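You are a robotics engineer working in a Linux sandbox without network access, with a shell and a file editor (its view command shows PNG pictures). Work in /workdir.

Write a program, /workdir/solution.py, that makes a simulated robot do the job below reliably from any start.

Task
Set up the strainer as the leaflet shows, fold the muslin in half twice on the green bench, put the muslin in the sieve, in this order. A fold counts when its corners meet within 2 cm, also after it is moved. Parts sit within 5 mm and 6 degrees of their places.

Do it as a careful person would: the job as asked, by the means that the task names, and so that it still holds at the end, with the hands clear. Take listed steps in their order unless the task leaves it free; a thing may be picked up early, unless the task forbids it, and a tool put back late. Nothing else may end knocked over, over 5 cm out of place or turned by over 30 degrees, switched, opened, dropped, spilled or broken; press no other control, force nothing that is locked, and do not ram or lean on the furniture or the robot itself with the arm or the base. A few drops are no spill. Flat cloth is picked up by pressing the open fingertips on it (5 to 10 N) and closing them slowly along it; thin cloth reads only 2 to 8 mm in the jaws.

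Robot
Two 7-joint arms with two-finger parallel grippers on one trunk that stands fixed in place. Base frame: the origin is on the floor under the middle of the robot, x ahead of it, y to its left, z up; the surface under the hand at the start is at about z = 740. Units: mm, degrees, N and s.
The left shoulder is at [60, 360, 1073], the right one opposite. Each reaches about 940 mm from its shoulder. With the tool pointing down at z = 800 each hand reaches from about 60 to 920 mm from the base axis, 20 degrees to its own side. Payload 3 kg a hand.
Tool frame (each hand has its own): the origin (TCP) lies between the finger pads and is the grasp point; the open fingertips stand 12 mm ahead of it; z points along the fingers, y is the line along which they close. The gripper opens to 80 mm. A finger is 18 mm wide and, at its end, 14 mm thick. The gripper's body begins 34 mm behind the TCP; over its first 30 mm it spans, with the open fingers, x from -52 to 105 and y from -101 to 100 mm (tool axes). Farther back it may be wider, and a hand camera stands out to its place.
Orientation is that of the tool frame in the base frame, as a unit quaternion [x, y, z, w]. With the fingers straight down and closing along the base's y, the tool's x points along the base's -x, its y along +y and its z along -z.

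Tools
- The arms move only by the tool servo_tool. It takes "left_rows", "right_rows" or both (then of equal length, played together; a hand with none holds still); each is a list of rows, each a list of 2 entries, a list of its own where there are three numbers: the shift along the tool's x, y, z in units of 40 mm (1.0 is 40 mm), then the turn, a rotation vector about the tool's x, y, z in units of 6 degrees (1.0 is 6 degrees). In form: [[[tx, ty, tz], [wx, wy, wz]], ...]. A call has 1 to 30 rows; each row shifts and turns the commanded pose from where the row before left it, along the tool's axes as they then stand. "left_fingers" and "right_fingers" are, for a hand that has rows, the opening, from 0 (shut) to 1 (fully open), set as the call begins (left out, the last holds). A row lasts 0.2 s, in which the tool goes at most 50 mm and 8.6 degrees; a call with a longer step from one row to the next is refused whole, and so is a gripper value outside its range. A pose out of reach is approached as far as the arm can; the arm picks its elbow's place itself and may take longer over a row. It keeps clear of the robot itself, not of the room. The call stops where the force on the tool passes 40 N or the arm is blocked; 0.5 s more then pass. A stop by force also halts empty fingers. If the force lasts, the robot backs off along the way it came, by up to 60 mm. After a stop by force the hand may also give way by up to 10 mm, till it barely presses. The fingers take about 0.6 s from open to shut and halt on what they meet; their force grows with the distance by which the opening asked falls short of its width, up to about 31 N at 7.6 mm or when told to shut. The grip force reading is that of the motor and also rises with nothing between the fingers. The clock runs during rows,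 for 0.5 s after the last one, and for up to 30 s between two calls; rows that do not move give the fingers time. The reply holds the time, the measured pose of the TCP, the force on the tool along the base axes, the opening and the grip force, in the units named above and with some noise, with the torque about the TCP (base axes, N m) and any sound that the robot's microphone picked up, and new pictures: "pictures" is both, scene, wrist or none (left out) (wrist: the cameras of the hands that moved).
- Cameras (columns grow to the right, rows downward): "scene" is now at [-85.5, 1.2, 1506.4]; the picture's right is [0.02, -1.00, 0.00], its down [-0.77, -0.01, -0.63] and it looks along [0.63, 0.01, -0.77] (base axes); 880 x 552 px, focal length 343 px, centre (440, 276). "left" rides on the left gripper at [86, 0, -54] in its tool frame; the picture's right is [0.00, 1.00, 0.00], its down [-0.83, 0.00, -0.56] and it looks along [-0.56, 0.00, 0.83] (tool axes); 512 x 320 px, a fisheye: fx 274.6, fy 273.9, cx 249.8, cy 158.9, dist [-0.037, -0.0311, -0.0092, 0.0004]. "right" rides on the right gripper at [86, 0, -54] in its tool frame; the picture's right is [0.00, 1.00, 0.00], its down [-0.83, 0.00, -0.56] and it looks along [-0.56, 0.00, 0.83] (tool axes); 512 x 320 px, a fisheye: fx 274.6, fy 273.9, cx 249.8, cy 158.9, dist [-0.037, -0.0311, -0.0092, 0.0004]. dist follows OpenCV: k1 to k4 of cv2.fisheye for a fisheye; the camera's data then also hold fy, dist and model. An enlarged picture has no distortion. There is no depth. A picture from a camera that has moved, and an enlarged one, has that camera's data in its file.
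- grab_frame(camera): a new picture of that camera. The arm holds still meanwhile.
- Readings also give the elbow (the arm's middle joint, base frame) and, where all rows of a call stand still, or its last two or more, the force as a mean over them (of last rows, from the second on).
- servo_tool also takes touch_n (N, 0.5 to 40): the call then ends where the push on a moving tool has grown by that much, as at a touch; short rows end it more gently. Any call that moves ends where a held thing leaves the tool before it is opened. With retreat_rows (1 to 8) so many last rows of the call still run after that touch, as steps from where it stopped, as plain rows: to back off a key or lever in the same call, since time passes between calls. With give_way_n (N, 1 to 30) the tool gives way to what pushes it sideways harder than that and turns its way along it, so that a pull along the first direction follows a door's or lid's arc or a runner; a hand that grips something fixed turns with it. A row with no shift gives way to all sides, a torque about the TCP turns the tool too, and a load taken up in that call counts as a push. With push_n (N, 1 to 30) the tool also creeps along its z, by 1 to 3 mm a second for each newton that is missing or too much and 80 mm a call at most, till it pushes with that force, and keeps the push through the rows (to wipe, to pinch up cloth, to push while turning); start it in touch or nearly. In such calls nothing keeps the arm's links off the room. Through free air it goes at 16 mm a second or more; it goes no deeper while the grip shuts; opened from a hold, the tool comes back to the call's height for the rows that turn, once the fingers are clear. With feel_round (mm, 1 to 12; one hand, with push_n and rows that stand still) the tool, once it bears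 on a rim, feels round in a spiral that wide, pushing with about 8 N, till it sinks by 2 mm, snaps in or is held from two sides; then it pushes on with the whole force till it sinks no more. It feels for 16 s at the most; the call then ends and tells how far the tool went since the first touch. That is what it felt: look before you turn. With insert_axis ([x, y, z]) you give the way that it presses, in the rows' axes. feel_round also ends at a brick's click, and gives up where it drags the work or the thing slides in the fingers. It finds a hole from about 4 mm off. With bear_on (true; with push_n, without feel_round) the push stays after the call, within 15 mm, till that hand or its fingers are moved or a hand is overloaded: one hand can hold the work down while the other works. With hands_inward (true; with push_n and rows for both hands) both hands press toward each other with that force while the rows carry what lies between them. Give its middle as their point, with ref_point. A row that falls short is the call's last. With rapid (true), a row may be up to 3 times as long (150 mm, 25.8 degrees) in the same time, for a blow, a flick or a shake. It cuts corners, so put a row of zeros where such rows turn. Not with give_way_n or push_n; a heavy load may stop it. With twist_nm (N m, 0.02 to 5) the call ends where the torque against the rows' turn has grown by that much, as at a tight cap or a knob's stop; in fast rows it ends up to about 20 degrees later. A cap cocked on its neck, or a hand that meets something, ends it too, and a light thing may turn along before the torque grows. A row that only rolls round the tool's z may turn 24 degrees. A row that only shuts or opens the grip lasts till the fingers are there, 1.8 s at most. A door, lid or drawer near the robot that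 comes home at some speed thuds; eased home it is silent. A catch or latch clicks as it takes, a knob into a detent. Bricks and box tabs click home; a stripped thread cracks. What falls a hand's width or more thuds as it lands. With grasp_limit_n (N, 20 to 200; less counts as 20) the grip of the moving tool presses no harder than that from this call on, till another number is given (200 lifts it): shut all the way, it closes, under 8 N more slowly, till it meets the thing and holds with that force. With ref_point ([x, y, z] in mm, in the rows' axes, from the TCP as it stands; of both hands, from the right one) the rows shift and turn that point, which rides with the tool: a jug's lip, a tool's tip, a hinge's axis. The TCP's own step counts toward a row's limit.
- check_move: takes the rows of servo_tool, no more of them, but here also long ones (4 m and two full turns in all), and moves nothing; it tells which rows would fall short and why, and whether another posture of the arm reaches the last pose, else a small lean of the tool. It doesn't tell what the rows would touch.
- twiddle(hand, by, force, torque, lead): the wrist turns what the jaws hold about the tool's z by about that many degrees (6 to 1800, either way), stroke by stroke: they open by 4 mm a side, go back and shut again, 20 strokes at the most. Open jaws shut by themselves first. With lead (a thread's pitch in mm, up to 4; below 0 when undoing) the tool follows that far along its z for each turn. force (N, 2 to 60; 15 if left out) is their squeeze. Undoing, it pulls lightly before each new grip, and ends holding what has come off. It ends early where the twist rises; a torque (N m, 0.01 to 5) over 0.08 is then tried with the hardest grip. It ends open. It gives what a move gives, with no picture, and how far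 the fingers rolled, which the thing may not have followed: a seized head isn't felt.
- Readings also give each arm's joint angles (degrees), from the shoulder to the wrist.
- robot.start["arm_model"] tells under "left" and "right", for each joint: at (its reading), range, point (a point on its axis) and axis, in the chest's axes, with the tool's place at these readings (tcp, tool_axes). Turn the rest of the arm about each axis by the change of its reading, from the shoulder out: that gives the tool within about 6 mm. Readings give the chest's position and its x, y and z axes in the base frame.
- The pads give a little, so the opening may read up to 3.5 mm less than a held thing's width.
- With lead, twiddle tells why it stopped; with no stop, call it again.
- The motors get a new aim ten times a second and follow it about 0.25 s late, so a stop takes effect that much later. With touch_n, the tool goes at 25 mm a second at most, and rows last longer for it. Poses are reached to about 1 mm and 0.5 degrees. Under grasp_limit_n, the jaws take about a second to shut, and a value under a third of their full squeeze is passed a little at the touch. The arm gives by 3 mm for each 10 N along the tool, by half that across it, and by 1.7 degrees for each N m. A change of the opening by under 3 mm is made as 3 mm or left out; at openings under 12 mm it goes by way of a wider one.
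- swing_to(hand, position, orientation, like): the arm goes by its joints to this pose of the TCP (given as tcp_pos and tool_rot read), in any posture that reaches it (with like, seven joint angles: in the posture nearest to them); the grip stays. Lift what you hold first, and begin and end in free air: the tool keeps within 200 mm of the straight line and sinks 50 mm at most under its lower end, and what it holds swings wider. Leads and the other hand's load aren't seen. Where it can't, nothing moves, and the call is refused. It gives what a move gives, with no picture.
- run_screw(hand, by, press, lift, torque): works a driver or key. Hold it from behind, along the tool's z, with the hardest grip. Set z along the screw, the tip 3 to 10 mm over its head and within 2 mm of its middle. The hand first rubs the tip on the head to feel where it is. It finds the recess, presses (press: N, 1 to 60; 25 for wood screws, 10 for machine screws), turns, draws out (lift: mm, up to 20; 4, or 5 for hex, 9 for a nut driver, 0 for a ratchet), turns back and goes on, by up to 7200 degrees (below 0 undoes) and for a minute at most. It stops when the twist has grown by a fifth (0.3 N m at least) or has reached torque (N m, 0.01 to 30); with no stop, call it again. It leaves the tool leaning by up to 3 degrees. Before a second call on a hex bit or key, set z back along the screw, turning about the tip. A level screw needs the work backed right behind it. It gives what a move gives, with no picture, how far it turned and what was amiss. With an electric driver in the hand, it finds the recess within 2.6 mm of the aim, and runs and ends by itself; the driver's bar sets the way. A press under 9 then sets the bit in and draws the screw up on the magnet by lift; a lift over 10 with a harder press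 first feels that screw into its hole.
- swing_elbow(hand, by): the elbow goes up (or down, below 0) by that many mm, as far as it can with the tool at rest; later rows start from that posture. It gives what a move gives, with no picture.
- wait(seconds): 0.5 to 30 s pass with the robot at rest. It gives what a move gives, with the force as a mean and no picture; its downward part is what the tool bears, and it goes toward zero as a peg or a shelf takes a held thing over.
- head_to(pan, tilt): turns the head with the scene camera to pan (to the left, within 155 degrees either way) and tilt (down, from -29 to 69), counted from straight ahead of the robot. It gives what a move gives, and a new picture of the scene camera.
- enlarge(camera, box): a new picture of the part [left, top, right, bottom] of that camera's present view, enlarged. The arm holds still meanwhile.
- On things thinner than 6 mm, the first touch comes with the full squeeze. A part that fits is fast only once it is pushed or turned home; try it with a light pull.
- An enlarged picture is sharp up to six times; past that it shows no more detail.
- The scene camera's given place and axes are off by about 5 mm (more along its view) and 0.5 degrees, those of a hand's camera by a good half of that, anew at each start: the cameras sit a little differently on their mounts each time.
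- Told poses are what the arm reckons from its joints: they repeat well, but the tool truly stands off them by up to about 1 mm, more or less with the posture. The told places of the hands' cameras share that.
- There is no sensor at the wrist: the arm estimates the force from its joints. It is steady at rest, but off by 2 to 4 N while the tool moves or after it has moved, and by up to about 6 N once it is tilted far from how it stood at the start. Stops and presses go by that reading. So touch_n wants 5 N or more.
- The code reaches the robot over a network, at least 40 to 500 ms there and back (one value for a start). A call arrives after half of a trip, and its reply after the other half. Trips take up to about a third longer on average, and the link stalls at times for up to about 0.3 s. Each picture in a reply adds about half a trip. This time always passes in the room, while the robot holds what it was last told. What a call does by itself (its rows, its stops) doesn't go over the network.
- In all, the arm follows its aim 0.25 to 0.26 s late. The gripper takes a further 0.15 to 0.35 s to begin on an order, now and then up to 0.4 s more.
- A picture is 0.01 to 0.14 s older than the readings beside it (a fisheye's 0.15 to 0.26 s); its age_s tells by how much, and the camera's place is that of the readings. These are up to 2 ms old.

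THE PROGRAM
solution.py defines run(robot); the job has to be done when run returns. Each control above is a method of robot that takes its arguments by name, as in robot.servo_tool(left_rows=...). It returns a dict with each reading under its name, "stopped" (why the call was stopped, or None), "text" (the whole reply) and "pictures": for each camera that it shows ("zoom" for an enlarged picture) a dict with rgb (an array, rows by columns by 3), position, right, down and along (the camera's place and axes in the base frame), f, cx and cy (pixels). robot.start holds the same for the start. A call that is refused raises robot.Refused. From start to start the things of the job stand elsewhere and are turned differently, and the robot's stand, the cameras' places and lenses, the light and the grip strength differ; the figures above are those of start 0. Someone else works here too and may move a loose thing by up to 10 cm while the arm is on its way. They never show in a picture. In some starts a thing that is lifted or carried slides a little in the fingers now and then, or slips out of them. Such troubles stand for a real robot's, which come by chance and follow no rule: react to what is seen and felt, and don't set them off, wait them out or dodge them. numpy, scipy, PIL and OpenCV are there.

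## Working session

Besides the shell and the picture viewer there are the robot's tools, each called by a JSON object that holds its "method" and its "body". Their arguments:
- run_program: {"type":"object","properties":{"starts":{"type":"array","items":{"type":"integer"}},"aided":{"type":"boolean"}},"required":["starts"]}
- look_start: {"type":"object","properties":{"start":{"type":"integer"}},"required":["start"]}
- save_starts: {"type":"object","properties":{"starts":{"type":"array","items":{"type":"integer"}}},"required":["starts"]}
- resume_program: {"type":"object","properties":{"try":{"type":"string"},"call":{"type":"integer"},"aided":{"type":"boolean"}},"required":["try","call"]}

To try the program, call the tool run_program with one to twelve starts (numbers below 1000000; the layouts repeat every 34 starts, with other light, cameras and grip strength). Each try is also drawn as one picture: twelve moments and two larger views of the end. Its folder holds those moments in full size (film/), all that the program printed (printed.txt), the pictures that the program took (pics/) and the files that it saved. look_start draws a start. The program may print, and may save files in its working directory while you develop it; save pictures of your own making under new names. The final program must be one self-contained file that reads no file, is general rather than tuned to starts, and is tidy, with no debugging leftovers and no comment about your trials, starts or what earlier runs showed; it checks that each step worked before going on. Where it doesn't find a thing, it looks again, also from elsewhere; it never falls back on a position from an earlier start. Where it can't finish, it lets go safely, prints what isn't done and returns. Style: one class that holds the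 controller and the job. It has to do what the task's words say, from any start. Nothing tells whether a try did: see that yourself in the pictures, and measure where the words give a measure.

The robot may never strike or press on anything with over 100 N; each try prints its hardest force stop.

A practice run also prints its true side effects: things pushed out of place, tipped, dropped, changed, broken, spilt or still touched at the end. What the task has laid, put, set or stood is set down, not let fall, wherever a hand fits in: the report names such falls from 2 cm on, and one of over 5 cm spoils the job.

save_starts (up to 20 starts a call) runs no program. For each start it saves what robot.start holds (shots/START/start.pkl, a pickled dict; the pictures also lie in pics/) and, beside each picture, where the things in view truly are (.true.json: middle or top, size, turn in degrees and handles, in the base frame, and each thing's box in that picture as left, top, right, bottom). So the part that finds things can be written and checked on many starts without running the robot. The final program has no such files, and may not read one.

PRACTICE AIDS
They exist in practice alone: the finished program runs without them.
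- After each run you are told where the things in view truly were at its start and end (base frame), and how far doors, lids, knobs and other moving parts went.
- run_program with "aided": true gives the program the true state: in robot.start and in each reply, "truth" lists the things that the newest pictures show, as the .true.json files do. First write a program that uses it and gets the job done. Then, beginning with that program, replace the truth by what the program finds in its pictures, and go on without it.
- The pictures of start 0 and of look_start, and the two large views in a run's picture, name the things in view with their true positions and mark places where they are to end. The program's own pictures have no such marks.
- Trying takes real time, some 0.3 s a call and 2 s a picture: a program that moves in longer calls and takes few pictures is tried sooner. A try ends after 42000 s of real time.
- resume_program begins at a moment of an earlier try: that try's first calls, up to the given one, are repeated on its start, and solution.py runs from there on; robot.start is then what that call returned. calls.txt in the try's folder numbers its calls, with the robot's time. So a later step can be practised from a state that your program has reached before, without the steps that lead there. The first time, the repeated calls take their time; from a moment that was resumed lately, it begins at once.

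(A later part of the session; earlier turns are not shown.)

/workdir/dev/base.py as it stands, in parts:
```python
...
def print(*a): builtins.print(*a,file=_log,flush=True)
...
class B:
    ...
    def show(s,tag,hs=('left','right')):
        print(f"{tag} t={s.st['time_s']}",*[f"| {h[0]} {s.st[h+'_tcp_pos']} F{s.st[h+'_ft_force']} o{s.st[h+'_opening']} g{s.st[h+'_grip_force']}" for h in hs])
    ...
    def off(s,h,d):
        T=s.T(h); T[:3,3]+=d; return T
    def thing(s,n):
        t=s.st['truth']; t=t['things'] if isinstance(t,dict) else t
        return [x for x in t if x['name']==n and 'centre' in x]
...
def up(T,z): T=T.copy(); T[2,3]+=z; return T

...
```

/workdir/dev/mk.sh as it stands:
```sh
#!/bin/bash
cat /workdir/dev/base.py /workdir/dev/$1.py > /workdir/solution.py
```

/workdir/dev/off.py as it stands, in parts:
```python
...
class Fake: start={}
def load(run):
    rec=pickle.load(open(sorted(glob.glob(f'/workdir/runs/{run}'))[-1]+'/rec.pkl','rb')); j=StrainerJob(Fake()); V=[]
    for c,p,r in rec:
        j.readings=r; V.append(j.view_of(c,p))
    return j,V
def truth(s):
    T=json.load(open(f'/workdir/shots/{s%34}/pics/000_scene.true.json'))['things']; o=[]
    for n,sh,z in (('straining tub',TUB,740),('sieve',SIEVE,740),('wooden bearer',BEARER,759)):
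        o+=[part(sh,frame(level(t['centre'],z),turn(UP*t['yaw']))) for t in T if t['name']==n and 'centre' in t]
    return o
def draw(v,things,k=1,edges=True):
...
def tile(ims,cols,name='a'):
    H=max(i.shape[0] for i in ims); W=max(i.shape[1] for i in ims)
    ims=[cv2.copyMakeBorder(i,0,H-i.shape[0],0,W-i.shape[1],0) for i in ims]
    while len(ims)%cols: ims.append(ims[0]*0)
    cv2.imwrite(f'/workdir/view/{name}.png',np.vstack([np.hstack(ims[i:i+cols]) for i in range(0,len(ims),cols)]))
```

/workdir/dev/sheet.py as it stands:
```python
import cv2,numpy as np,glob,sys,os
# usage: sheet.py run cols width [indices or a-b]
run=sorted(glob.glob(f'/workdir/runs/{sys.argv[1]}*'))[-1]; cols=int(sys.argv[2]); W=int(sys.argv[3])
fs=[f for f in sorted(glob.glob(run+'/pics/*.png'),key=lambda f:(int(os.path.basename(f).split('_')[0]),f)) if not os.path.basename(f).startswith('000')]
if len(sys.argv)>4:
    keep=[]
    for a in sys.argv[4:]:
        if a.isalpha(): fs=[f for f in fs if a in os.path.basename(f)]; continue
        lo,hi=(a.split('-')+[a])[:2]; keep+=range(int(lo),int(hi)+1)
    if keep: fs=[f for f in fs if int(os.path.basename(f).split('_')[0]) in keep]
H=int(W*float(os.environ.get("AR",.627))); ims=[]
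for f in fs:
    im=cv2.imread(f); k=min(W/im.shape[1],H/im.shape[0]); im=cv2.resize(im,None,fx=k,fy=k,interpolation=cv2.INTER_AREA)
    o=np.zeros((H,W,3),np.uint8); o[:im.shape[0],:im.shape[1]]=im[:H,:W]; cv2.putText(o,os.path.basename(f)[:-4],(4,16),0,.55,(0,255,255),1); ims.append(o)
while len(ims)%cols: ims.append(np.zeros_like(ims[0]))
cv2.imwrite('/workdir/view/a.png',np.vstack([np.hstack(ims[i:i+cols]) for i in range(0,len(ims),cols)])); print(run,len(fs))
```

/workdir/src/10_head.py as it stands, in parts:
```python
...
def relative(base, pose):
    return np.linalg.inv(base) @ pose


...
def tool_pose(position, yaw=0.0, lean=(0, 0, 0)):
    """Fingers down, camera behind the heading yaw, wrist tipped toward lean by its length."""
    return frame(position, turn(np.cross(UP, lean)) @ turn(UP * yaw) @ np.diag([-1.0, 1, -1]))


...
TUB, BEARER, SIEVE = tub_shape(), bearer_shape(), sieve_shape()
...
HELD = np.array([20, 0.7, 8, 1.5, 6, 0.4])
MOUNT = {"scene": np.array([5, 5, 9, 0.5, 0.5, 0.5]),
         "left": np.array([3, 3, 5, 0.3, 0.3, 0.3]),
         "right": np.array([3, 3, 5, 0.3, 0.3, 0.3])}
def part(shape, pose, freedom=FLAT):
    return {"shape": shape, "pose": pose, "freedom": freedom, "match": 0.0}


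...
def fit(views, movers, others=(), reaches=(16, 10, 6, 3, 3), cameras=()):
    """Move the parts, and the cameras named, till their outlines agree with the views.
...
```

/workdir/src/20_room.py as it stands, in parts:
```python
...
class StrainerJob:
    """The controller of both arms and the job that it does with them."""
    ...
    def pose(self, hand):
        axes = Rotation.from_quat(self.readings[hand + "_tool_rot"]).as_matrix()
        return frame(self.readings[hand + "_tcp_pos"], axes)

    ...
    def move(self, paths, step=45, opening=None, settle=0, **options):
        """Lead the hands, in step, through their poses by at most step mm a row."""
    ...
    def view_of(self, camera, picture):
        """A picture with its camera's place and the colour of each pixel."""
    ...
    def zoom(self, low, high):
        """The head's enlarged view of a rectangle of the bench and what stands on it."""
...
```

```bash
cd /workdir && for s in 7 21 22 27; do echo == $s; grep -v survey runs/033_start$s/log.txt | cut -c1-170; done
```

```text
== 7
[12 24s] mounts {'scene': [-3.01, 5.57, -0.74, -0.0, -0.22, -0.07], 'left': [-0.72, 1.8, 2.48, -0.11, -0.05, 0.02], 'right': [2.2, -0.27, 10.66, -0.22, 0.11, -0.03]} [ 58
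[14 31s] take right bearer [443.2 -79.4 759. ] grip [-55.   0.   0.] 0 cost 4.5 seat
[23 51s]   held [-3.1  0.2  2.5] [-0.1  0.1  0.1] m0.42 [ 583.4 -418.2  740. ] [122.2  -0.   -0. ] m0.84
[27 58s]   lower False [0.4 0.1 7.2] [0.1 0.2 0.2] [1.3, 0.4, 0.5]
[30 60s]   held [-3.   0.1  2.5] [-0.2  0.   0.1] m0.44 [ 583.3 -418.1  740. ] [122.  -0.  -0.] m0.84
[34 67s]   lower True [-0.1 -0.2 -0.1] [-0.1 -0.3  0.2] [1.3, 0.5, -0.1]
[38 71s]   seated True [ -0.6 -75.2  71.4] [179.9  -0.   -0.1] m0.97
[40 76s] take right bearer [ 622.5 -195.9  759. ] grip [-55.   0.   4.] -18 cost 8.0 seat
[50 101s] PRINT Trying again: the bearer is not seen in the jaws
[57 124s] take right bearer [ 624.  -196.9  759. ] grip [-55.   0.   4.] -18 cost 8.0 seat
[67 149s]   held [-1.7  0.2  0.2] [-0.3 -0.1  0.1] m0.38 [ 582.9 -418.3  740. ] [122.3  -0.   -0. ] m0.85
[71 156s]   lower False [-0.6  0.4 10. ] [-0.  -0.3  0.1] [0.4, -0.1, -1.1]
[74 157s]   held [-1.7  0.2  0.4] [-0.3 -2.   0.1] m0.38 [ 582.8 -418.3  740. ] [122.3  -0.   -0. ] m0.85
[78 164s]   lower False [ 0.1 -0.   7. ] [ 0.4 -0.1  0.1] [0.5, -0.4, 0.0]
[81 166s]   held [-2.1  0.2  0.3] [-0.4 -2.1  0.1] m0.38 [ 582.6 -418.4  740. ] [122.2  -0.   -0. ] m0.85
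[84 172s]   lower True [-0.   0.3 -2.6] [0.  0.2 0.1] [1.1, 0.2, 1.0]
[88 176s]   seated True [-1.1 -0.7 70.8] [179.9  -0.1   3. ] m0.94
[90 181s] take right bearer [442.2 333.6 759. ] grip [-55.   0.   0.] 0 cost 8.6 seat
[101 209s]   held [-2.8 -0.   2.1] [-0.2 -0.2 -0. ] m0.38 [ 582.6 -418.2  740. ] [122.3  -0.   -0. ] m0.46
[105 216s]   lower True [-0.1  0.2 -1.8] [ 0.1 -0.4 -0.4] [-0.3, 0.6, 0.0]
[109 220s]   seated True [-2.6 74.5 70.9] [179.6  -0.2   2.9] m0.86
ceback (most recent call last):
  File "solution.py", line 971, in run
                                             ~~~~~~~~^^^^^^^^^^^^^^^^^
  File "solution.py", line 914, in repeat
    if step():
       ~~~~^^
  File "solution.py", line 875, in build_step
    ~~~~~~~~~~~^^
  File "solution.py", line 937, in g
    r = f(*a, **k)
    self.tub, = self.search(view, TUB, BENCH, 1)
    ^^^^^^^^^
ValueError: not enough values to unpack (expected 1, got 0)

== 21
[12 20s] mounts {'scene': [2.87, 5.39, -13.6, -0.2, 0.29, 0.36], 'left': [3.63, 1.03, 0.6, -0.26, 0.4, -0.01], 'right': [0.86, 2.25, 0.08, -0.06, 0.21, 0.18]} [ 790.2 -48
[14 27s] take right bearer [ 513.4 -133.   759. ] grip [-55.   0.   0.] 0 cost 6.1 seat
[24 47s]   held [-1.2  0.1  1.4] [ 0.1 -0.3  0. ] m0.53 [ 790.  -482.3  739.9] [88.8 -0.   0. ] m0.79
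[28 53s]   lower False [-0.1  1.1  7.9] [ 5.5 -0.2  0.1] [-0.2, 0.8, 0.5]
[31 54s]   held [-1.1  0.3  1.5] [ 0.3 -0.   0.1] m0.54 [ 790.1 -482.2  739.9] [88.8 -0.   0. ] m0.79
[35 60s]   lower True [ 0.7 -0.3 -0.6] [ 5.3 -0.   0.2] [0.8, -0.3, 1.0]
[39 64s]   seated True [ -1.6 -75.8  72.8] [179.9  -0.2  -1.2] m0.77
[41 69s] take right bearer [ 557.2 -467.2  759. ] grip [-55.   0.   0.] 0 cost 5.8 seat
[50 88s]   held [2.3 0.4 1.4] [0.2 0.2 0.1] m0.70 [ 789.5 -481.9  739.9] [88.7 -0.   0. ] m0.86
[52 92s]   lower False [-0.5 -0.2  8.2] [ 0.1  0.2 -0.3] [-0.7, -0.2, -1.6]
[55 93s]   held [2.2 0.5 1.5] [0.2 0.3 0.1] m0.70 [ 789.5 -481.8  739.9] [88.6 -0.   0. ] m0.90
[59 98s]   lower False [-0.1  0.1  7.1] [ 0.1  0.4 -0.2] [-2.2, -0.2, 0.2]
[62 100s]   held [2.3 0.6 1.3] [0.3 0.5 0.1] m0.70 [ 789.1 -481.7  739.9] [88.5 -0.   0. ] m0.91
[66 104s]   lower False [-0.  -0.3 17.6] [ 0.4  0.5 -0. ] [-2.1, -0.3, 1.0]
[69 106s]   held [2.2 0.8 1. ] [0.4 0.7 0.1] m0.70 [ 789.1 -481.9  739.9] [88.5 -0.   0. ] m0.87
[72 110s]   lower True [-0.1  0.2  2.8] [ 0.  -0.7  0.1] [-1.2, 2.0, 0.9]
[76 115s]   seated True [-1.1 -0.5 72.8] [ 0.1 -0.   0.8] m0.96
[78 119s] take right bearer [487.  302.5 759. ] grip [-55.   0.   0.] 0 cost 9.6 seat
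[89 144s] PRINT Trying again: the bearer is not seen in the jaws
[97 166s] take right bearer [ 715.7 -484.1  872.2] grip [-55.   0.   0.] 0 cost 5.7 seat
[99 171s] PRINT Trying again: the bearer is not where it was seen
[101 175s] take right bearer [ 715.7 -484.4  872.4] grip [-55.   0.   0.] 0 cost 5.7 seat
[103 180s] PRINT Trying again: the bearer is not where it was seen
[105 184s] take right bearer [ 715.7 -483.5  872.2] grip [-55.   0.   0.] 0 cost 5.7 seat
[107 189s] PRINT Trying again: the bearer is not where it was seen
[109 193s] take right bearer [ 715.7 -483.5  872.1] grip [-55.   0.   0.] 0 cost 5.7 seat
[111 198s] PRINT Trying again: the bearer is not where it was seen
[113 202s] take right bearer [ 715.8 -482.6  872.2] grip [-55.   0.   0.] 0 cost 5.7 seat
[115 207s] PRINT Trying again: the bearer is not where it was seen
[117 211s] take right bearer [ 715.8 -483.6  872.3] grip [-55.   0.   0.] 0 cost 5.7 seat
[119 216s] PRINT Trying again: the bearer is not where it was seen
[121 220s] take right bearer [ 715.8 -484.6  872.1] grip [-55.   0.   0.] 0 cost 5.7 seat
[123 225s] PRINT Trying again: the bearer is not where it was seen
Traceback (most recent call last):
  File "solution.py", line 971, in run
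  File "solution.py", line 919, in repeat
    raise RuntimeError("it did not work in the tries allowed")
RuntimeError: it did not work in the tries allowed

== 22
[12 21s] mounts {'scene': [1.8, -3.99, -1.29, 0.54, 0.12, -0.03], 'left': [2.95, 3.5, -3.51, 0.05, 0.14, 0.08], 'right': [1.12, 0.83, -1.67, 0.15, -0.43, 0.17]} [ 737.3 -
[14 28s] take right bearer [374.3 400.6 759. ] grip [-55.   0.   0.] 0 cost 6.1 seat
[25 60s]   held [1.1 0.5 0.4] [ 0.1 -0.  -0. ] m0.70 [ 735.6 -374.7  740. ] [97.4 -0.   0. ] m0.67
[29 67s]   lower True [-0.2 -0.3  2.1] [-0.  -0.7  0.1] [-1.3, 1.1, -0.8]
[33 71s]   seated True [ -0.7 -75.5  72.8] [-0.1 -0.   0.3] m0.75
[35 77s] PRINT Trying again: a bearer is not to be seen
[36 77s] PRINT Trying again: a bearer is not to be seen
[37 77s] PRINT Trying again: a bearer is not to be seen
[38 77s] PRINT Trying again: a bearer is not to be seen
[39 77s] PRINT Trying again: a bearer is not to be seen
[40 77s] PRINT Trying again: a bearer is not to be seen
[41 77s] PRINT Trying again: a bearer is not to be seen
[42 77s] PRINT Trying again: a bearer is not to be seen
[43 77s] PRINT Trying again: a bearer is not to be seen
Traceback (most recent call last):
  File "solution.py", line 971, in run
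  File "solution.py", line 919, in repeat
    raise RuntimeError("it did not work in the tries allowed")
RuntimeError: it did not work in the tries allowed

== 27
[12 20s] mounts {'scene': [0.75, -1.08, -8.57, -0.01, 0.33, 0.06], 'left': [-1.46, -1.1, -2.19, -0.29, 0.33, 0.06], 'right': [0.13, -0.44, -0.15, -0.22, 0.04, 0.04]} [ 61
[14 26s] take right bearer [374.3  71.9 759. ] grip [-55.   0.   0.] 0 cost 4.7 seat
[23 44s]   held [-7.   0.2  1.1] [-0.   0.3 -0. ] m0.70 [ 616.3 -315.2  739.9] [95.1 -0.   0. ] m0.96
[27 49s]   lower False [ 0.5 -0.5  8.2] [-0.5 -0.  -0.1] [0.9, -1.9, 0.0]
[30 50s]   held [-6.6  0.2  0.2] [ 0.1  3.7 -0.1] m0.69 [ 615.4 -318.3  739.9] [90. -0.  0.] m0.39
[34 55s]   lower False [ 0.3  0.  22.1] [ 0.4 -1.  -0.1] [1.0, 0.1, 0.3]
[37 56s]   held [-6.4  0.4  0.3] [ 0.   3.7 -0. ] m0.75 [ 607.6 -311.6  739.9] [85. -0.  0.] m0.92
[41 61s]   lower False [-0.8  0.2  8.2] [ 0.1  0.  -0. ] [0.6, -1.9, 0.7]
[44 62s]   held [-6.6  0.5 -0. ] [0.  4.3 0. ] m0.78 [ 606.9 -310.8  739.9] [85. -0.  0.] m0.91
[48 68s]   lower True [ 0.   1.1 -0.6] [0.1 0.  0.4] [1.3, -0.6, 1.7]
[52 71s]   seated True [ -1.7 -75.4  72.8] [ 0.2  0.1 -0.4] m0.98
[54 76s] take right bearer [358.5 401.6 759. ] grip [-55.   0.   0.] 0 cost 4.9 seat
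[65 102s]   held [0.1 0.2 0.5] [-0.   0.2  0.1] m0.61 [ 606.9 -310.8  739.9] [85.3 -0.   0. ] m0.87
[69 107s]   lower True [-0.8 -0.4 -1. ] [-0.1  0.1 -0.3] [0.6, -1.2, 4.2]
[73 111s]   seated True [-1.2 -0.9 72.5] [-0.3  0.1 -0.8] m0.97
[75 115s] PRINT Trying again: no hand can get at the next part
[76 115s] PRINT Trying again: no hand can get at the next part
[77 115s] PRINT Trying again: no hand can get at the next part
[78 115s] PRINT Trying again: no hand can get at the next part
[79 115s] PRINT Trying again: no hand can get at the next part
[80 115s] PRINT Trying again: no hand can get at the next part
[81 115s] PRINT Trying again: no hand can get at the next part
[82 115s] PRINT Trying again: no hand can get at the next part
Traceback (most recent call last):
  File "solution.py", line 971, in run
  File "solution.py", line 919, in repeat
    raise RuntimeError("it did not work in the tries allowed")
RuntimeError: it did not work in the tries allowed
```

```bash
cd /workdir && sed -n '14,40p' runs/033_start27/calls.txt | cut -c1-150; python3 dev/sheet.py 033_start27 4 440 16-45
```

```text
14 26.3 s enlarge
15 32.8 s servo_tool
16 32.8 s grab_frame
17 34.0 s servo_tool
18 36.1 s servo_tool
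19 37.9 s servo_tool
20 38.8 s servo_tool
21 43.8 s servo_tool
22 43.9 s grab_frame
23 44.0 s enlarge
24 45.2 s servo_tool
25 45.9 s servo_tool
26 46.7 s servo_tool
27 48.9 s servo_tool
28 50.3 s servo_tool
29 50.3 s grab_frame
30 50.4 s enlarge
31 51.6 s servo_tool
32 52.4 s servo_tool
33 53.1 s servo_tool
34 54.6 s servo_tool
35 55.8 s servo_tool
36 55.8 s grab_frame
37 55.9 s enlarge
38 57.1 s servo_tool
39 57.8 s servo_tool
40 58.6 s servo_tool
/workdir/runs/033_start27 8
```

View /workdir/view/a.png

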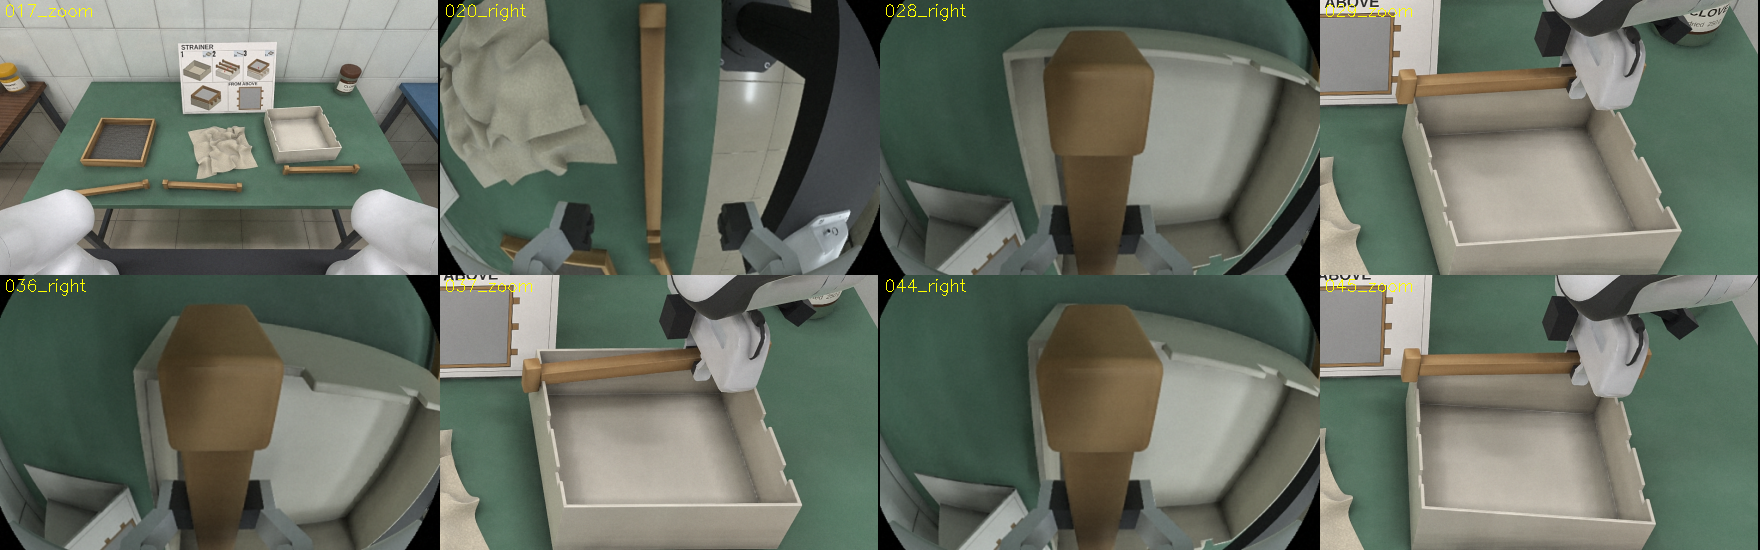

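```bash
cd /workdir && cat > dev/t8.py <<'E'
exec(open('dev/off.py').read())
ims=[]
for s,call in ((7,22),(27,22),(21,49)):
    rec=pickle.load(open(f'runs/033_start{s}/rec.pkl','rb')); st=pickle.load(open(f'runs/033_start{s}/state.pkl','rb'))
    j=StrainerJob(Fake()); j.mounts=st['mounts']; V={}
    for c,p,r in rec:
        j.readings=r; V[r['call']]=j.view_of(c,p)
        if r['call']==call+1: break
    T=truth(s); b=part(BEARER,j.pose('right')@np.linalg.inv(tool_pose([-55,0,0])),HELD)
    fit([V[call],V[call+1]],[b,T[0]]); print(b['match'],j.bench_tints)
    for vv in ([V[call]],[V[call+1]]):
        c=part(BEARER,j.pose('right')@np.linalg.inv(tool_pose([-55,0,0])),HELD); fit(vv,[c],T[:1]); print('  ',(relative(j.pose('right'),c['pose'])@tool_pose([-55,0,0]))[:3,3],c['match'])
    col=np.uint8([[0,120,0],[150,220,230],[0,80,200],[200,0,0],[0,0,0]])[V[call]['colours']]
    ims+=[draw(V[call],[b,T[0]],1.25),cv2.resize(col,None,fx=1.25,fy=1.25),draw(V[call+1],[b,T[0]],.727)]
tile(ims,3)
E
python3 dev/t8.py
```

```text
0.4158415841584158 {'scene': array([-0.27, -0.23], dtype=float32), 'left': array([-0.24, -0.19], dtype=float32), 'right': array([-0.24, -0.24], dtype=float32)}
   [ 0.    0.58 -0.49] 0.5
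   [-2.78  0.03  2.29] 0.37894736842105264
0.6972477064220184 {'scene': array([-0.27, -0.16], dtype=float32), 'left': array([-0.19, -0.2 ], dtype=float32), 'right': array([-0.33, -0.16], dtype=float32)}
   [-7.6   0.04 -0.95] 0.6666666666666666
   [-6.65 -0.04  1.28] 0.6597938144329897
0.4953271028037383 {'scene': array([-0.11, -0.35], dtype=float32), 'left': array([-0.16, -0.25], dtype=float32), 'right': array([-0.26, -0.21], dtype=float32)}
   [ 0.    0.49 -0.66] 0.3333333333333333
   [ 2.62 -0.01  1.91] 0.4489795918367347
```

View /workdir/view/a.png

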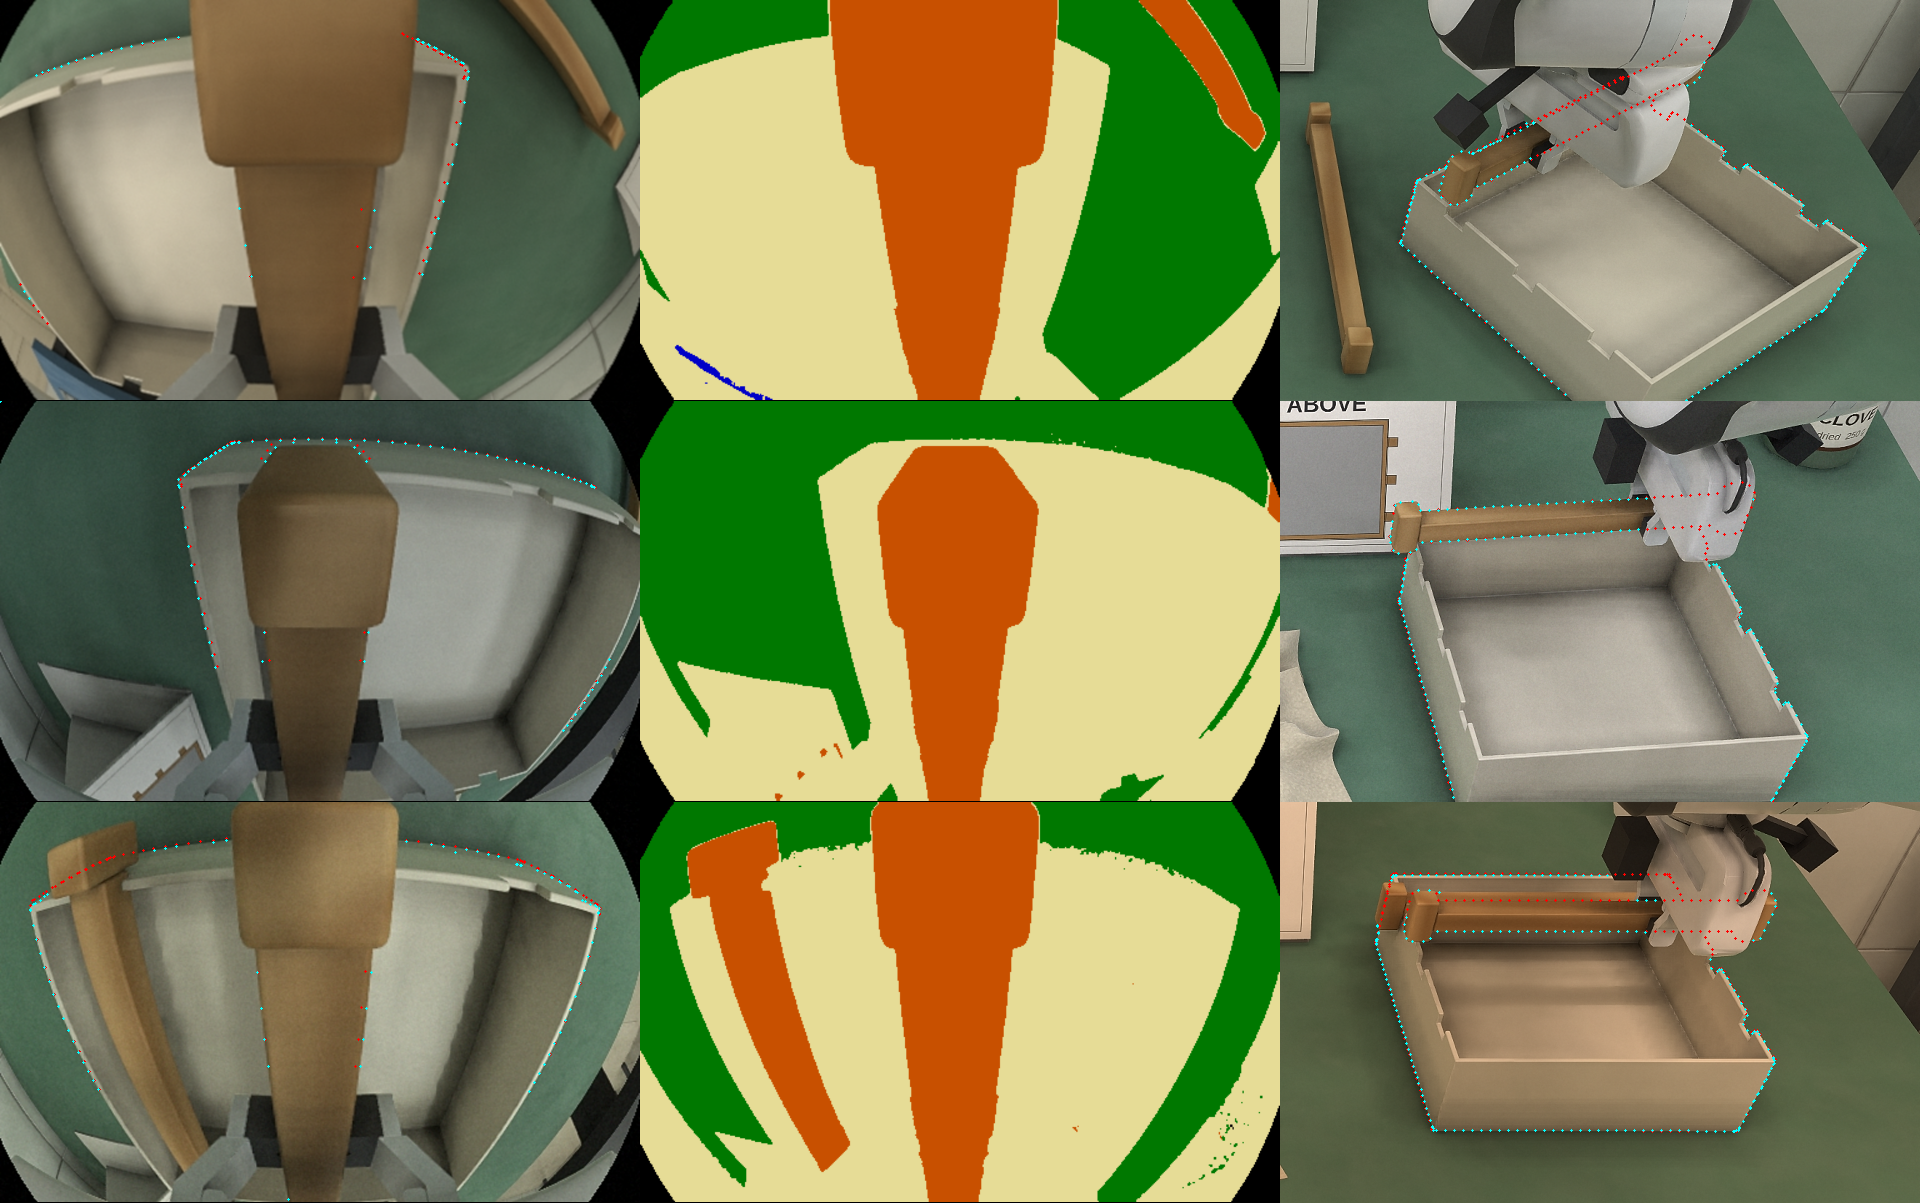

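```bash
cd /workdir && cat > dev/e18.py <<'E'
def run(robot):
    s=B(robot); h='right'; print(robot.start['text'][:900])
    for k in range(6):
        s.zoom([640,-315,800],200); s.show('',[h]); print([(t['centre'],t['yaw'],t['tilt']) for t in s.thing('straining tub')+s.thing('wooden bearer')])
        s.move({h:s.off(h,[0,0,6])})
E
dev/mk.sh e18
```

```text
(no output)
```

{"method": "resume_program", "body": {"try": "033_start27", "call": 27, "aided": true}}

```text
start 27: the program ran to its end; ended at 55 s after 13 calls; force stops 0; side effects: strain bar is still touched; picture: runs/034_start27/film.png
truly, at the start (base frame, mm): straining tub middle [618.0, -315.0, 777.0], turned -85.0 degrees; wooden bearer middle [360.0, 401.0, 759.0], turned -80.0 degrees; wooden bearer middle [375.0, 72.0, 759.0], turned 87.0 degrees; wooden bearer middle [448.0, -366.0, 759.0], turned -89.0 degrees; sieve middle [589.0, 417.0, 758.0], turned 179.0 degrees; muslin middle [567.0, 3.0, 750.0], its own corners [[417.0, 98.0, 741.0], [474.0, -137.0, 741.0], [684.0, -93.0, 741.0], [659.0, 152.0, 741.0]], 57% lying open; green bench top [670.0, 0.0, 740.0], turned -90.0 degrees; sieve top [589.0, 417.0, 744.0], turned 179.0 degrees; leaflet middle [875.0, -21.0, 873.0], turned -88.0 degrees
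truly, at the end (base frame, mm): straining tub middle [610.0, -310.0, 807.0], turned -90.0 degrees; wooden bearer middle [360.0, 401.0, 759.0], turned -80.0 degrees; wooden bearer middle [691.0, -309.0, 858.0], turned 95.0 degrees; wooden bearer middle [448.0, -366.0, 759.0], turned -89.0 degrees; sieve middle [589.0, 417.0, 758.0], turned 179.0 degrees; muslin middle [567.0, 3.0, 750.0], its own corners [[417.0, 98.0, 741.0], [474.0, -137.0, 741.0], [684.0, -93.0, 741.0], [659.0, 152.0, 741.0]], 57% lying open; green bench top [670.0, 0.0, 740.0], turned -90.0 degrees; sieve top [589.0, 417.0, 744.0], turned 179.0 degrees; clove canister middle [955.0, -610.0, 803.0], turned -81.0 degrees; leaflet middle [875.0, -21.0, 873.0], turned -88.0 degrees
```

```bash
cd /workdir && cat $(ls -d runs/* | tail -1)/log.txt | cut -c1-200; python3 dev/sheet.py "" 3 600
```

```text
time_s: 48.9
left_tcp_pos: [299.1, 639.9, 1118.1]
left_tool_rot: [0.172, 0.985, -0.001, 0.004]
left_ft_force: [-0.7, 2.6, -0.1]
left_ft_torque: [-0.35, 0.03, 0.12]
left_opening: 79.9
left_grip_force: 0.1
left_joint angles: [-40.0, -34.5, -8.3, 144.4, -4.6, 69.8, -65.1]
left_elbow: [-32.9, 296.9, 1380.1]
right_tcp_pos: [697.0, -369.7, 823.0]
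right_tool_rot: [0.737, -0.676, 0.001, -0.005]
right_ft_force: [0.9, -1.9, 0.0]
right_ft_torque: [0.32, 0.02, 0.31]
right_opening: 18.1
right_grip_force: 42.7
right_joint angles: [-30.7, 40.6, 31.7, 106.2, -30.4, 41.4, -76.9]
right_elbow: [305.0, -454.9, 1267.1]
right joints allow a turn about the tool's z of: [250.0, -150.0]
chest position: [-0.1, -0.1, 1072.8]
chest axes: [[1.0, 0.0, 0.0], [0.0, 1.0, 0.0], [0.0, 0.0, 1.0]]
head pan, tilt: [0.4, 49.8]
stopped in row 8 (right hand): the force on the tool changed by as much as was asked; the commanded 
 t=48.9 | r [697.0, -369.7, 823.0] F[0.9, -1.9, 0.0] o18.1 g42.7
[([606.0, -309.0, 778.0], -90.0, 0), ([360.0, 401.0, 759.0], -80.0, 0), ([692.0, -309.0, 821.0], 95.0, 3), ([448.0, -366.0, 759.0], -89.0, 0)]
 t=49.9 | r [696.5, -370.3, 827.5] F[0.3, -1.6, -3.7] o18.1 g42.9
[([607.0, -310.0, 781.0], -90.0, 1), ([360.0, 401.0, 759.0], -80.0, 0), ([691.0, -309.0, 825.0], 95.0, 4), ([448.0, -366.0, 759.0], -89.0, 0)]
 t=51.7 | r [697.1, -369.6, 835.7] F[1.3, -1.9, -3.4] o18.1 g43.5
[([608.0, -310.0, 786.0], -90.0, 3), ([360.0, 401.0, 759.0], -80.0, 0), ([692.0, -308.0, 833.0], 95.0, 4), ([448.0, -366.0, 759.0], -89.0, 0)]
 t=52.5 | r [697.1, -370.3, 841.7] F[1.5, -1.1, -4.6] o18.1 g43.0
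[([609.0, -310.0, 791.0], -90.0, 3), ([360.0, 401.0, 759.0], -80.0, 0), ([692.0, -309.0, 839.0], 95.0, 4), ([448.0, -366.0, 759.0], -89.0, 0)]
 t=53.4 | r [696.5, -370.2, 847.8] F[1.8, -0.9, -4.7] o18.1 g43.4
[([609.0, -310.0, 795.0], -90.0, 4), ([360.0, 401.0, 759.0], -80.0, 0), ([691.0, -309.0, 845.0], 95.0, 4), ([448.0, -366.0, 759.0], -89.0, 0)]
 t=54.2 | r [696.9, -370.0, 854.0] F[1.5, 0.0, -4.4] o18.1 g42.5
[([610.0, -310.0, 801.0], -90.0, 5), ([360.0, 401.0, 759.0], -80.0, 0), ([692.0, -308.0, 852.0], 95.0, 4), ([448.0, -366.0, 759.0], -89.0, 0)]
/workdir/runs/034_start27 7
```

View /workdir/view/a.png

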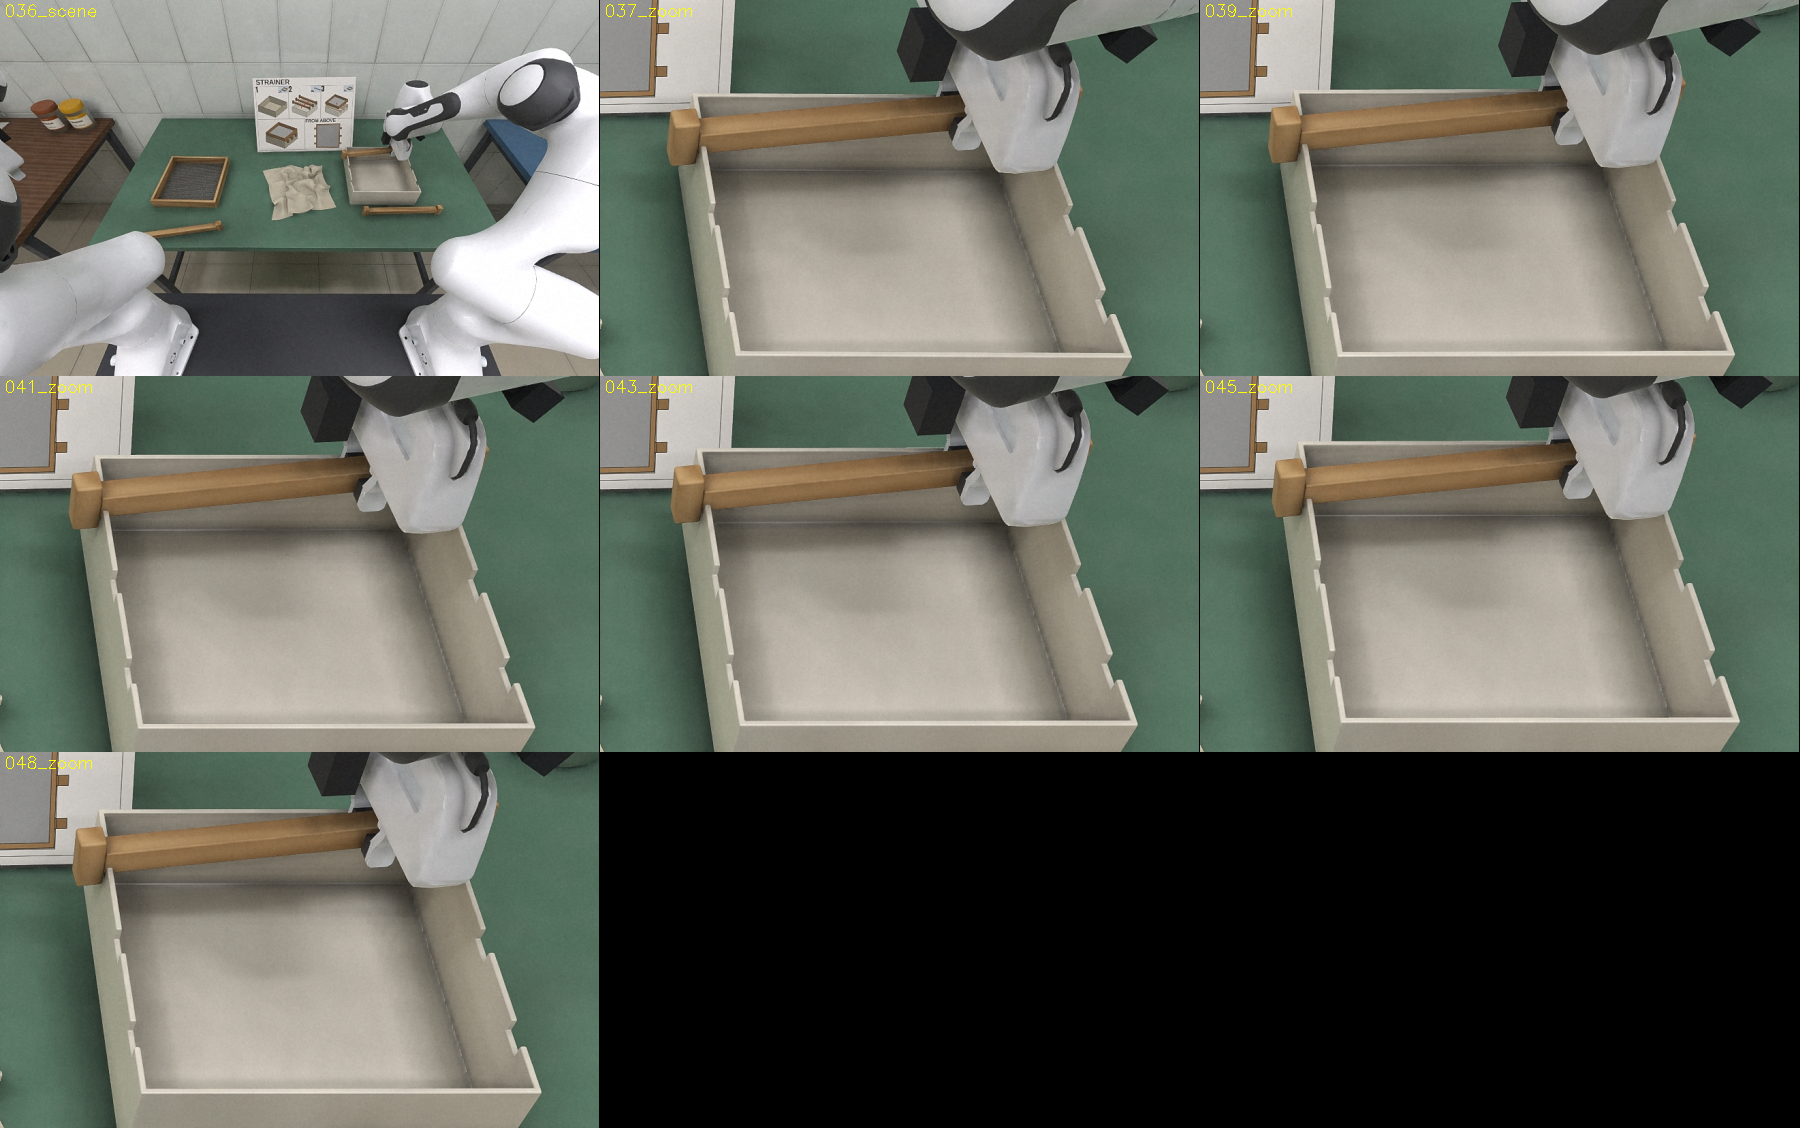

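```bash
cd /workdir && cat > dev/e18.py <<'E'
def run(robot):
    s=B(robot); h='right'; T=s.T(h)
    for k in range(9):
        s.move({h:up(T,-3*k)},pictures='wrist',hold=1); s.show('',[h]); print(s.st['right_ft_torque'],[(t['centre'],t['yaw'],t['tilt']) for t in s.thing('straining tub')+s.thing('wooden bearer') if t['centre'][0]>500])
E
dev/mk.sh e18
```

```text
(no output)
```

{"method": "resume_program", "body": {"try": "033_start27", "call": 26, "aided": true}}

```text
start 27: the program ran to its end; ended at 56 s after 9 calls; force stops 0; side effects: strain bar is still touched; picture: runs/035_start27/film.png
truly, at the start (base frame, mm): straining tub middle [618.0, -315.0, 777.0], turned -85.0 degrees; wooden bearer middle [360.0, 401.0, 759.0], turned -80.0 degrees; wooden bearer middle [375.0, 72.0, 759.0], turned 87.0 degrees; wooden bearer middle [448.0, -366.0, 759.0], turned -89.0 degrees; sieve middle [589.0, 417.0, 758.0], turned 179.0 degrees; muslin middle [567.0, 3.0, 750.0], its own corners [[417.0, 98.0, 741.0], [474.0, -137.0, 741.0], [684.0, -93.0, 741.0], [659.0, 152.0, 741.0]], 57% lying open; green bench top [670.0, 0.0, 740.0], turned -90.0 degrees; sieve top [589.0, 417.0, 744.0], turned 179.0 degrees; leaflet middle [875.0, -21.0, 873.0], turned -88.0 degrees
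truly, at the end (base frame, mm): straining tub middle [617.0, -314.0, 777.0], turned -85.0 degrees; wooden bearer middle [360.0, 401.0, 759.0], turned -80.0 degrees; wooden bearer middle [690.0, -308.0, 819.0], turned 96.0 degrees; wooden bearer middle [448.0, -366.0, 759.0], turned -89.0 degrees; sieve middle [589.0, 417.0, 758.0], turned 179.0 degrees; muslin middle [567.0, 3.0, 750.0], its own corners [[417.0, 98.0, 741.0], [474.0, -137.0, 741.0], [684.0, -93.0, 741.0], [659.0, 152.0, 741.0]], 57% lying open; green bench top [670.0, 0.0, 740.0], turned -90.0 degrees; sieve top [589.0, 417.0, 744.0], turned 179.0 degrees; clove canister middle [955.0, -610.0, 803.0], turned -81.0 degrees; leaflet middle [875.0, -21.0, 873.0], turned -88.0 degrees
```

```bash
cd /workdir && cat $(ls -d runs/* | tail -1)/log.txt | cut -c1-200; python3 dev/sheet.py "" 3 512
```

```text
 t=47.6 | r [696.6, -369.8, 840.0] F[0.6, -0.8, 0.3] o18.1 g42.9
[-0.05, 0.3, 0.05] [([618.0, -315.0, 777.0], -85.0, 0), ([691.0, -308.0, 840.0], 95.0, 1)]
 t=48.6 | r [696.6, -369.8, 837.5] F[0.8, -0.7, 0.6] o18.1 g43.5
[0.02, 0.26, 0.24] [([618.0, -315.0, 777.0], -85.0, 0), ([691.0, -308.0, 838.0], 95.0, 1)]
 t=49.6 | r [696.7, -369.9, 834.4] F[1.2, -0.7, 0.5] o18.1 g43.4
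[0.09, 0.32, 0.22] [([618.0, -315.0, 777.0], -85.0, 0), ([691.0, -308.0, 835.0], 95.0, 1)]
 t=50.6 | r [696.5, -370.3, 831.4] F[1.6, -0.8, 0.8] o18.1 g42.7
[0.02, 0.3, 0.17] [([618.0, -315.0, 777.0], -85.0, 0), ([691.0, -308.0, 832.0], 95.0, 1)]
 t=51.6 | r [696.6, -368.9, 828.0] F[1.8, -1.1, 0.7] o18.1 g43.2
[-0.01, 0.25, 0.14] [([618.0, -315.0, 777.0], -85.0, 0), ([691.0, -307.0, 828.0], 95.0, 1)]
 t=52.6 | r [696.4, -370.2, 824.8] F[2.1, -1.1, 0.4] o18.1 g43.0
[0.06, 0.32, 0.19] [([618.0, -315.0, 777.0], -85.0, 0), ([691.0, -308.0, 825.0], 95.0, 1)]
 t=53.5 | r [696.5, -370.0, 823.7] F[2.4, -1.1, 2.4] o18.1 g42.9
[-0.1, 0.34, 0.19] [([618.0, -315.0, 777.0], -85.0, 0), ([691.0, -308.0, 824.0], 95.0, 0)]
 t=54.5 | r [696.5, -369.0, 818.0] F[1.8, -1.0, 3.8] o18.1 g43.1
[0.49, 0.34, 0.29] [([617.0, -315.0, 777.0], -85.0, 0), ([691.0, -307.0, 820.0], 95.0, 2)]
 t=55.5 | r [696.7, -369.7, 816.5] F[0.6, -0.3, 3.4] o18.1 g42.9
[0.57, 0.26, 0.39] [([617.0, -314.0, 777.0], -85.0, 0), ([690.0, -308.0, 819.0], 96.0, 2)]
/workdir/runs/035_start27 9
```

View /workdir/view/a.png

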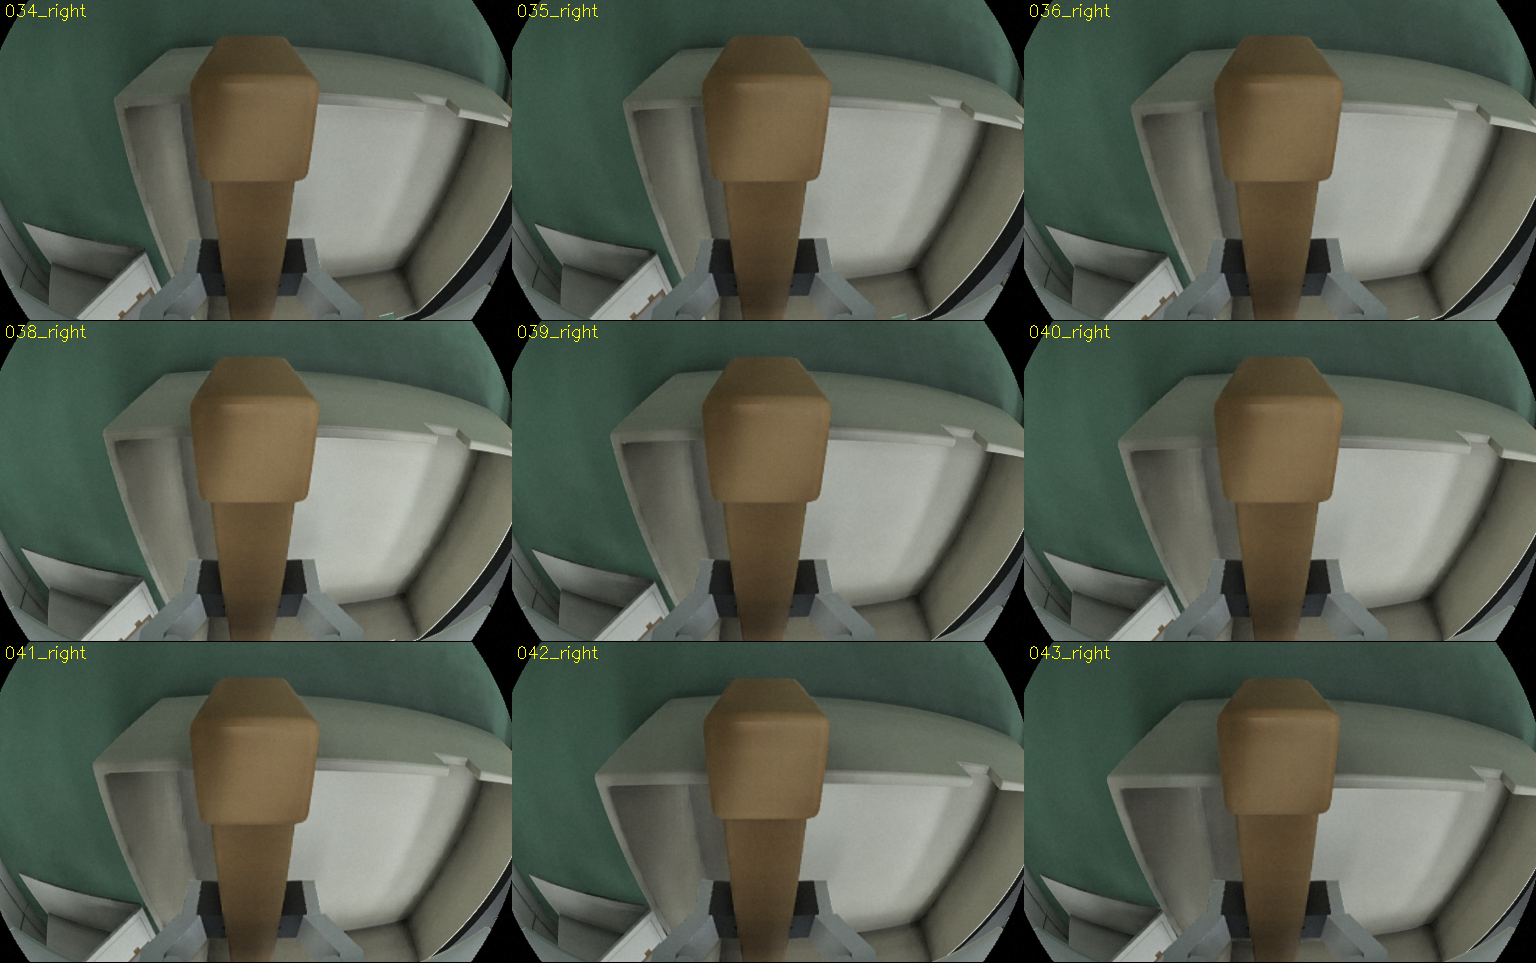

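```bash
cd /workdir && sed -n '14,26p' runs/033_start22/calls.txt | tr '\n' ';'; cat >> dev/off.py <<'E'
def state(run):
    j,V=load(run); st=pickle.load(open(sorted(glob.glob(f'/workdir/runs/{run}'))[-1]+'/state.pkl','rb'))
    for k in MOUNT: j.mounts[k][:]=st['mounts'][k]
    for k in ('area','front','cloth_map','tall_map'): setattr(j,k,st[k])
    j.overview=V[0]; j.poses=st['poses']; return j,V
def cols(v): return np.uint8([[0,120,0],[150,220,230],[0,80,200],[200,0,0],[0,0,0]])[v['colours']]
def maps(j): return np.uint8(np.dstack([j.cloth_map*255,j.cloth_map*255,j.tall_map*255]))[::-1,::-1]
E
cat > dev/t8.py <<'E'
exec(open('dev/off.py').read())
ims=[]
for s in (7,22,21):
    j,V=state(f'033_start{s}'); v=[v for v in V if v['camera']=='scene'][-1]
    ims+=[v['rgb'][100:450,250:850,::-1],cols(v)[100:450,250:850],maps(j)]
tile(ims,3)
E
python3 dev/t8.py
```

```text
14 28.2 s enlarge;15 36.8 s servo_tool;16 39.3 s servo_tool;17 39.6 s grab_frame;18 41.1 s servo_tool;19 43.4 s servo_tool;20 45.3 s servo_tool;21 46.5 s servo_tool;22 53.2 s servo_tool;23 60.0 s servo_tool;24 60.2 s grab_frame;25 60.6 s enlarge;26 62.0 s servo_tool;
```

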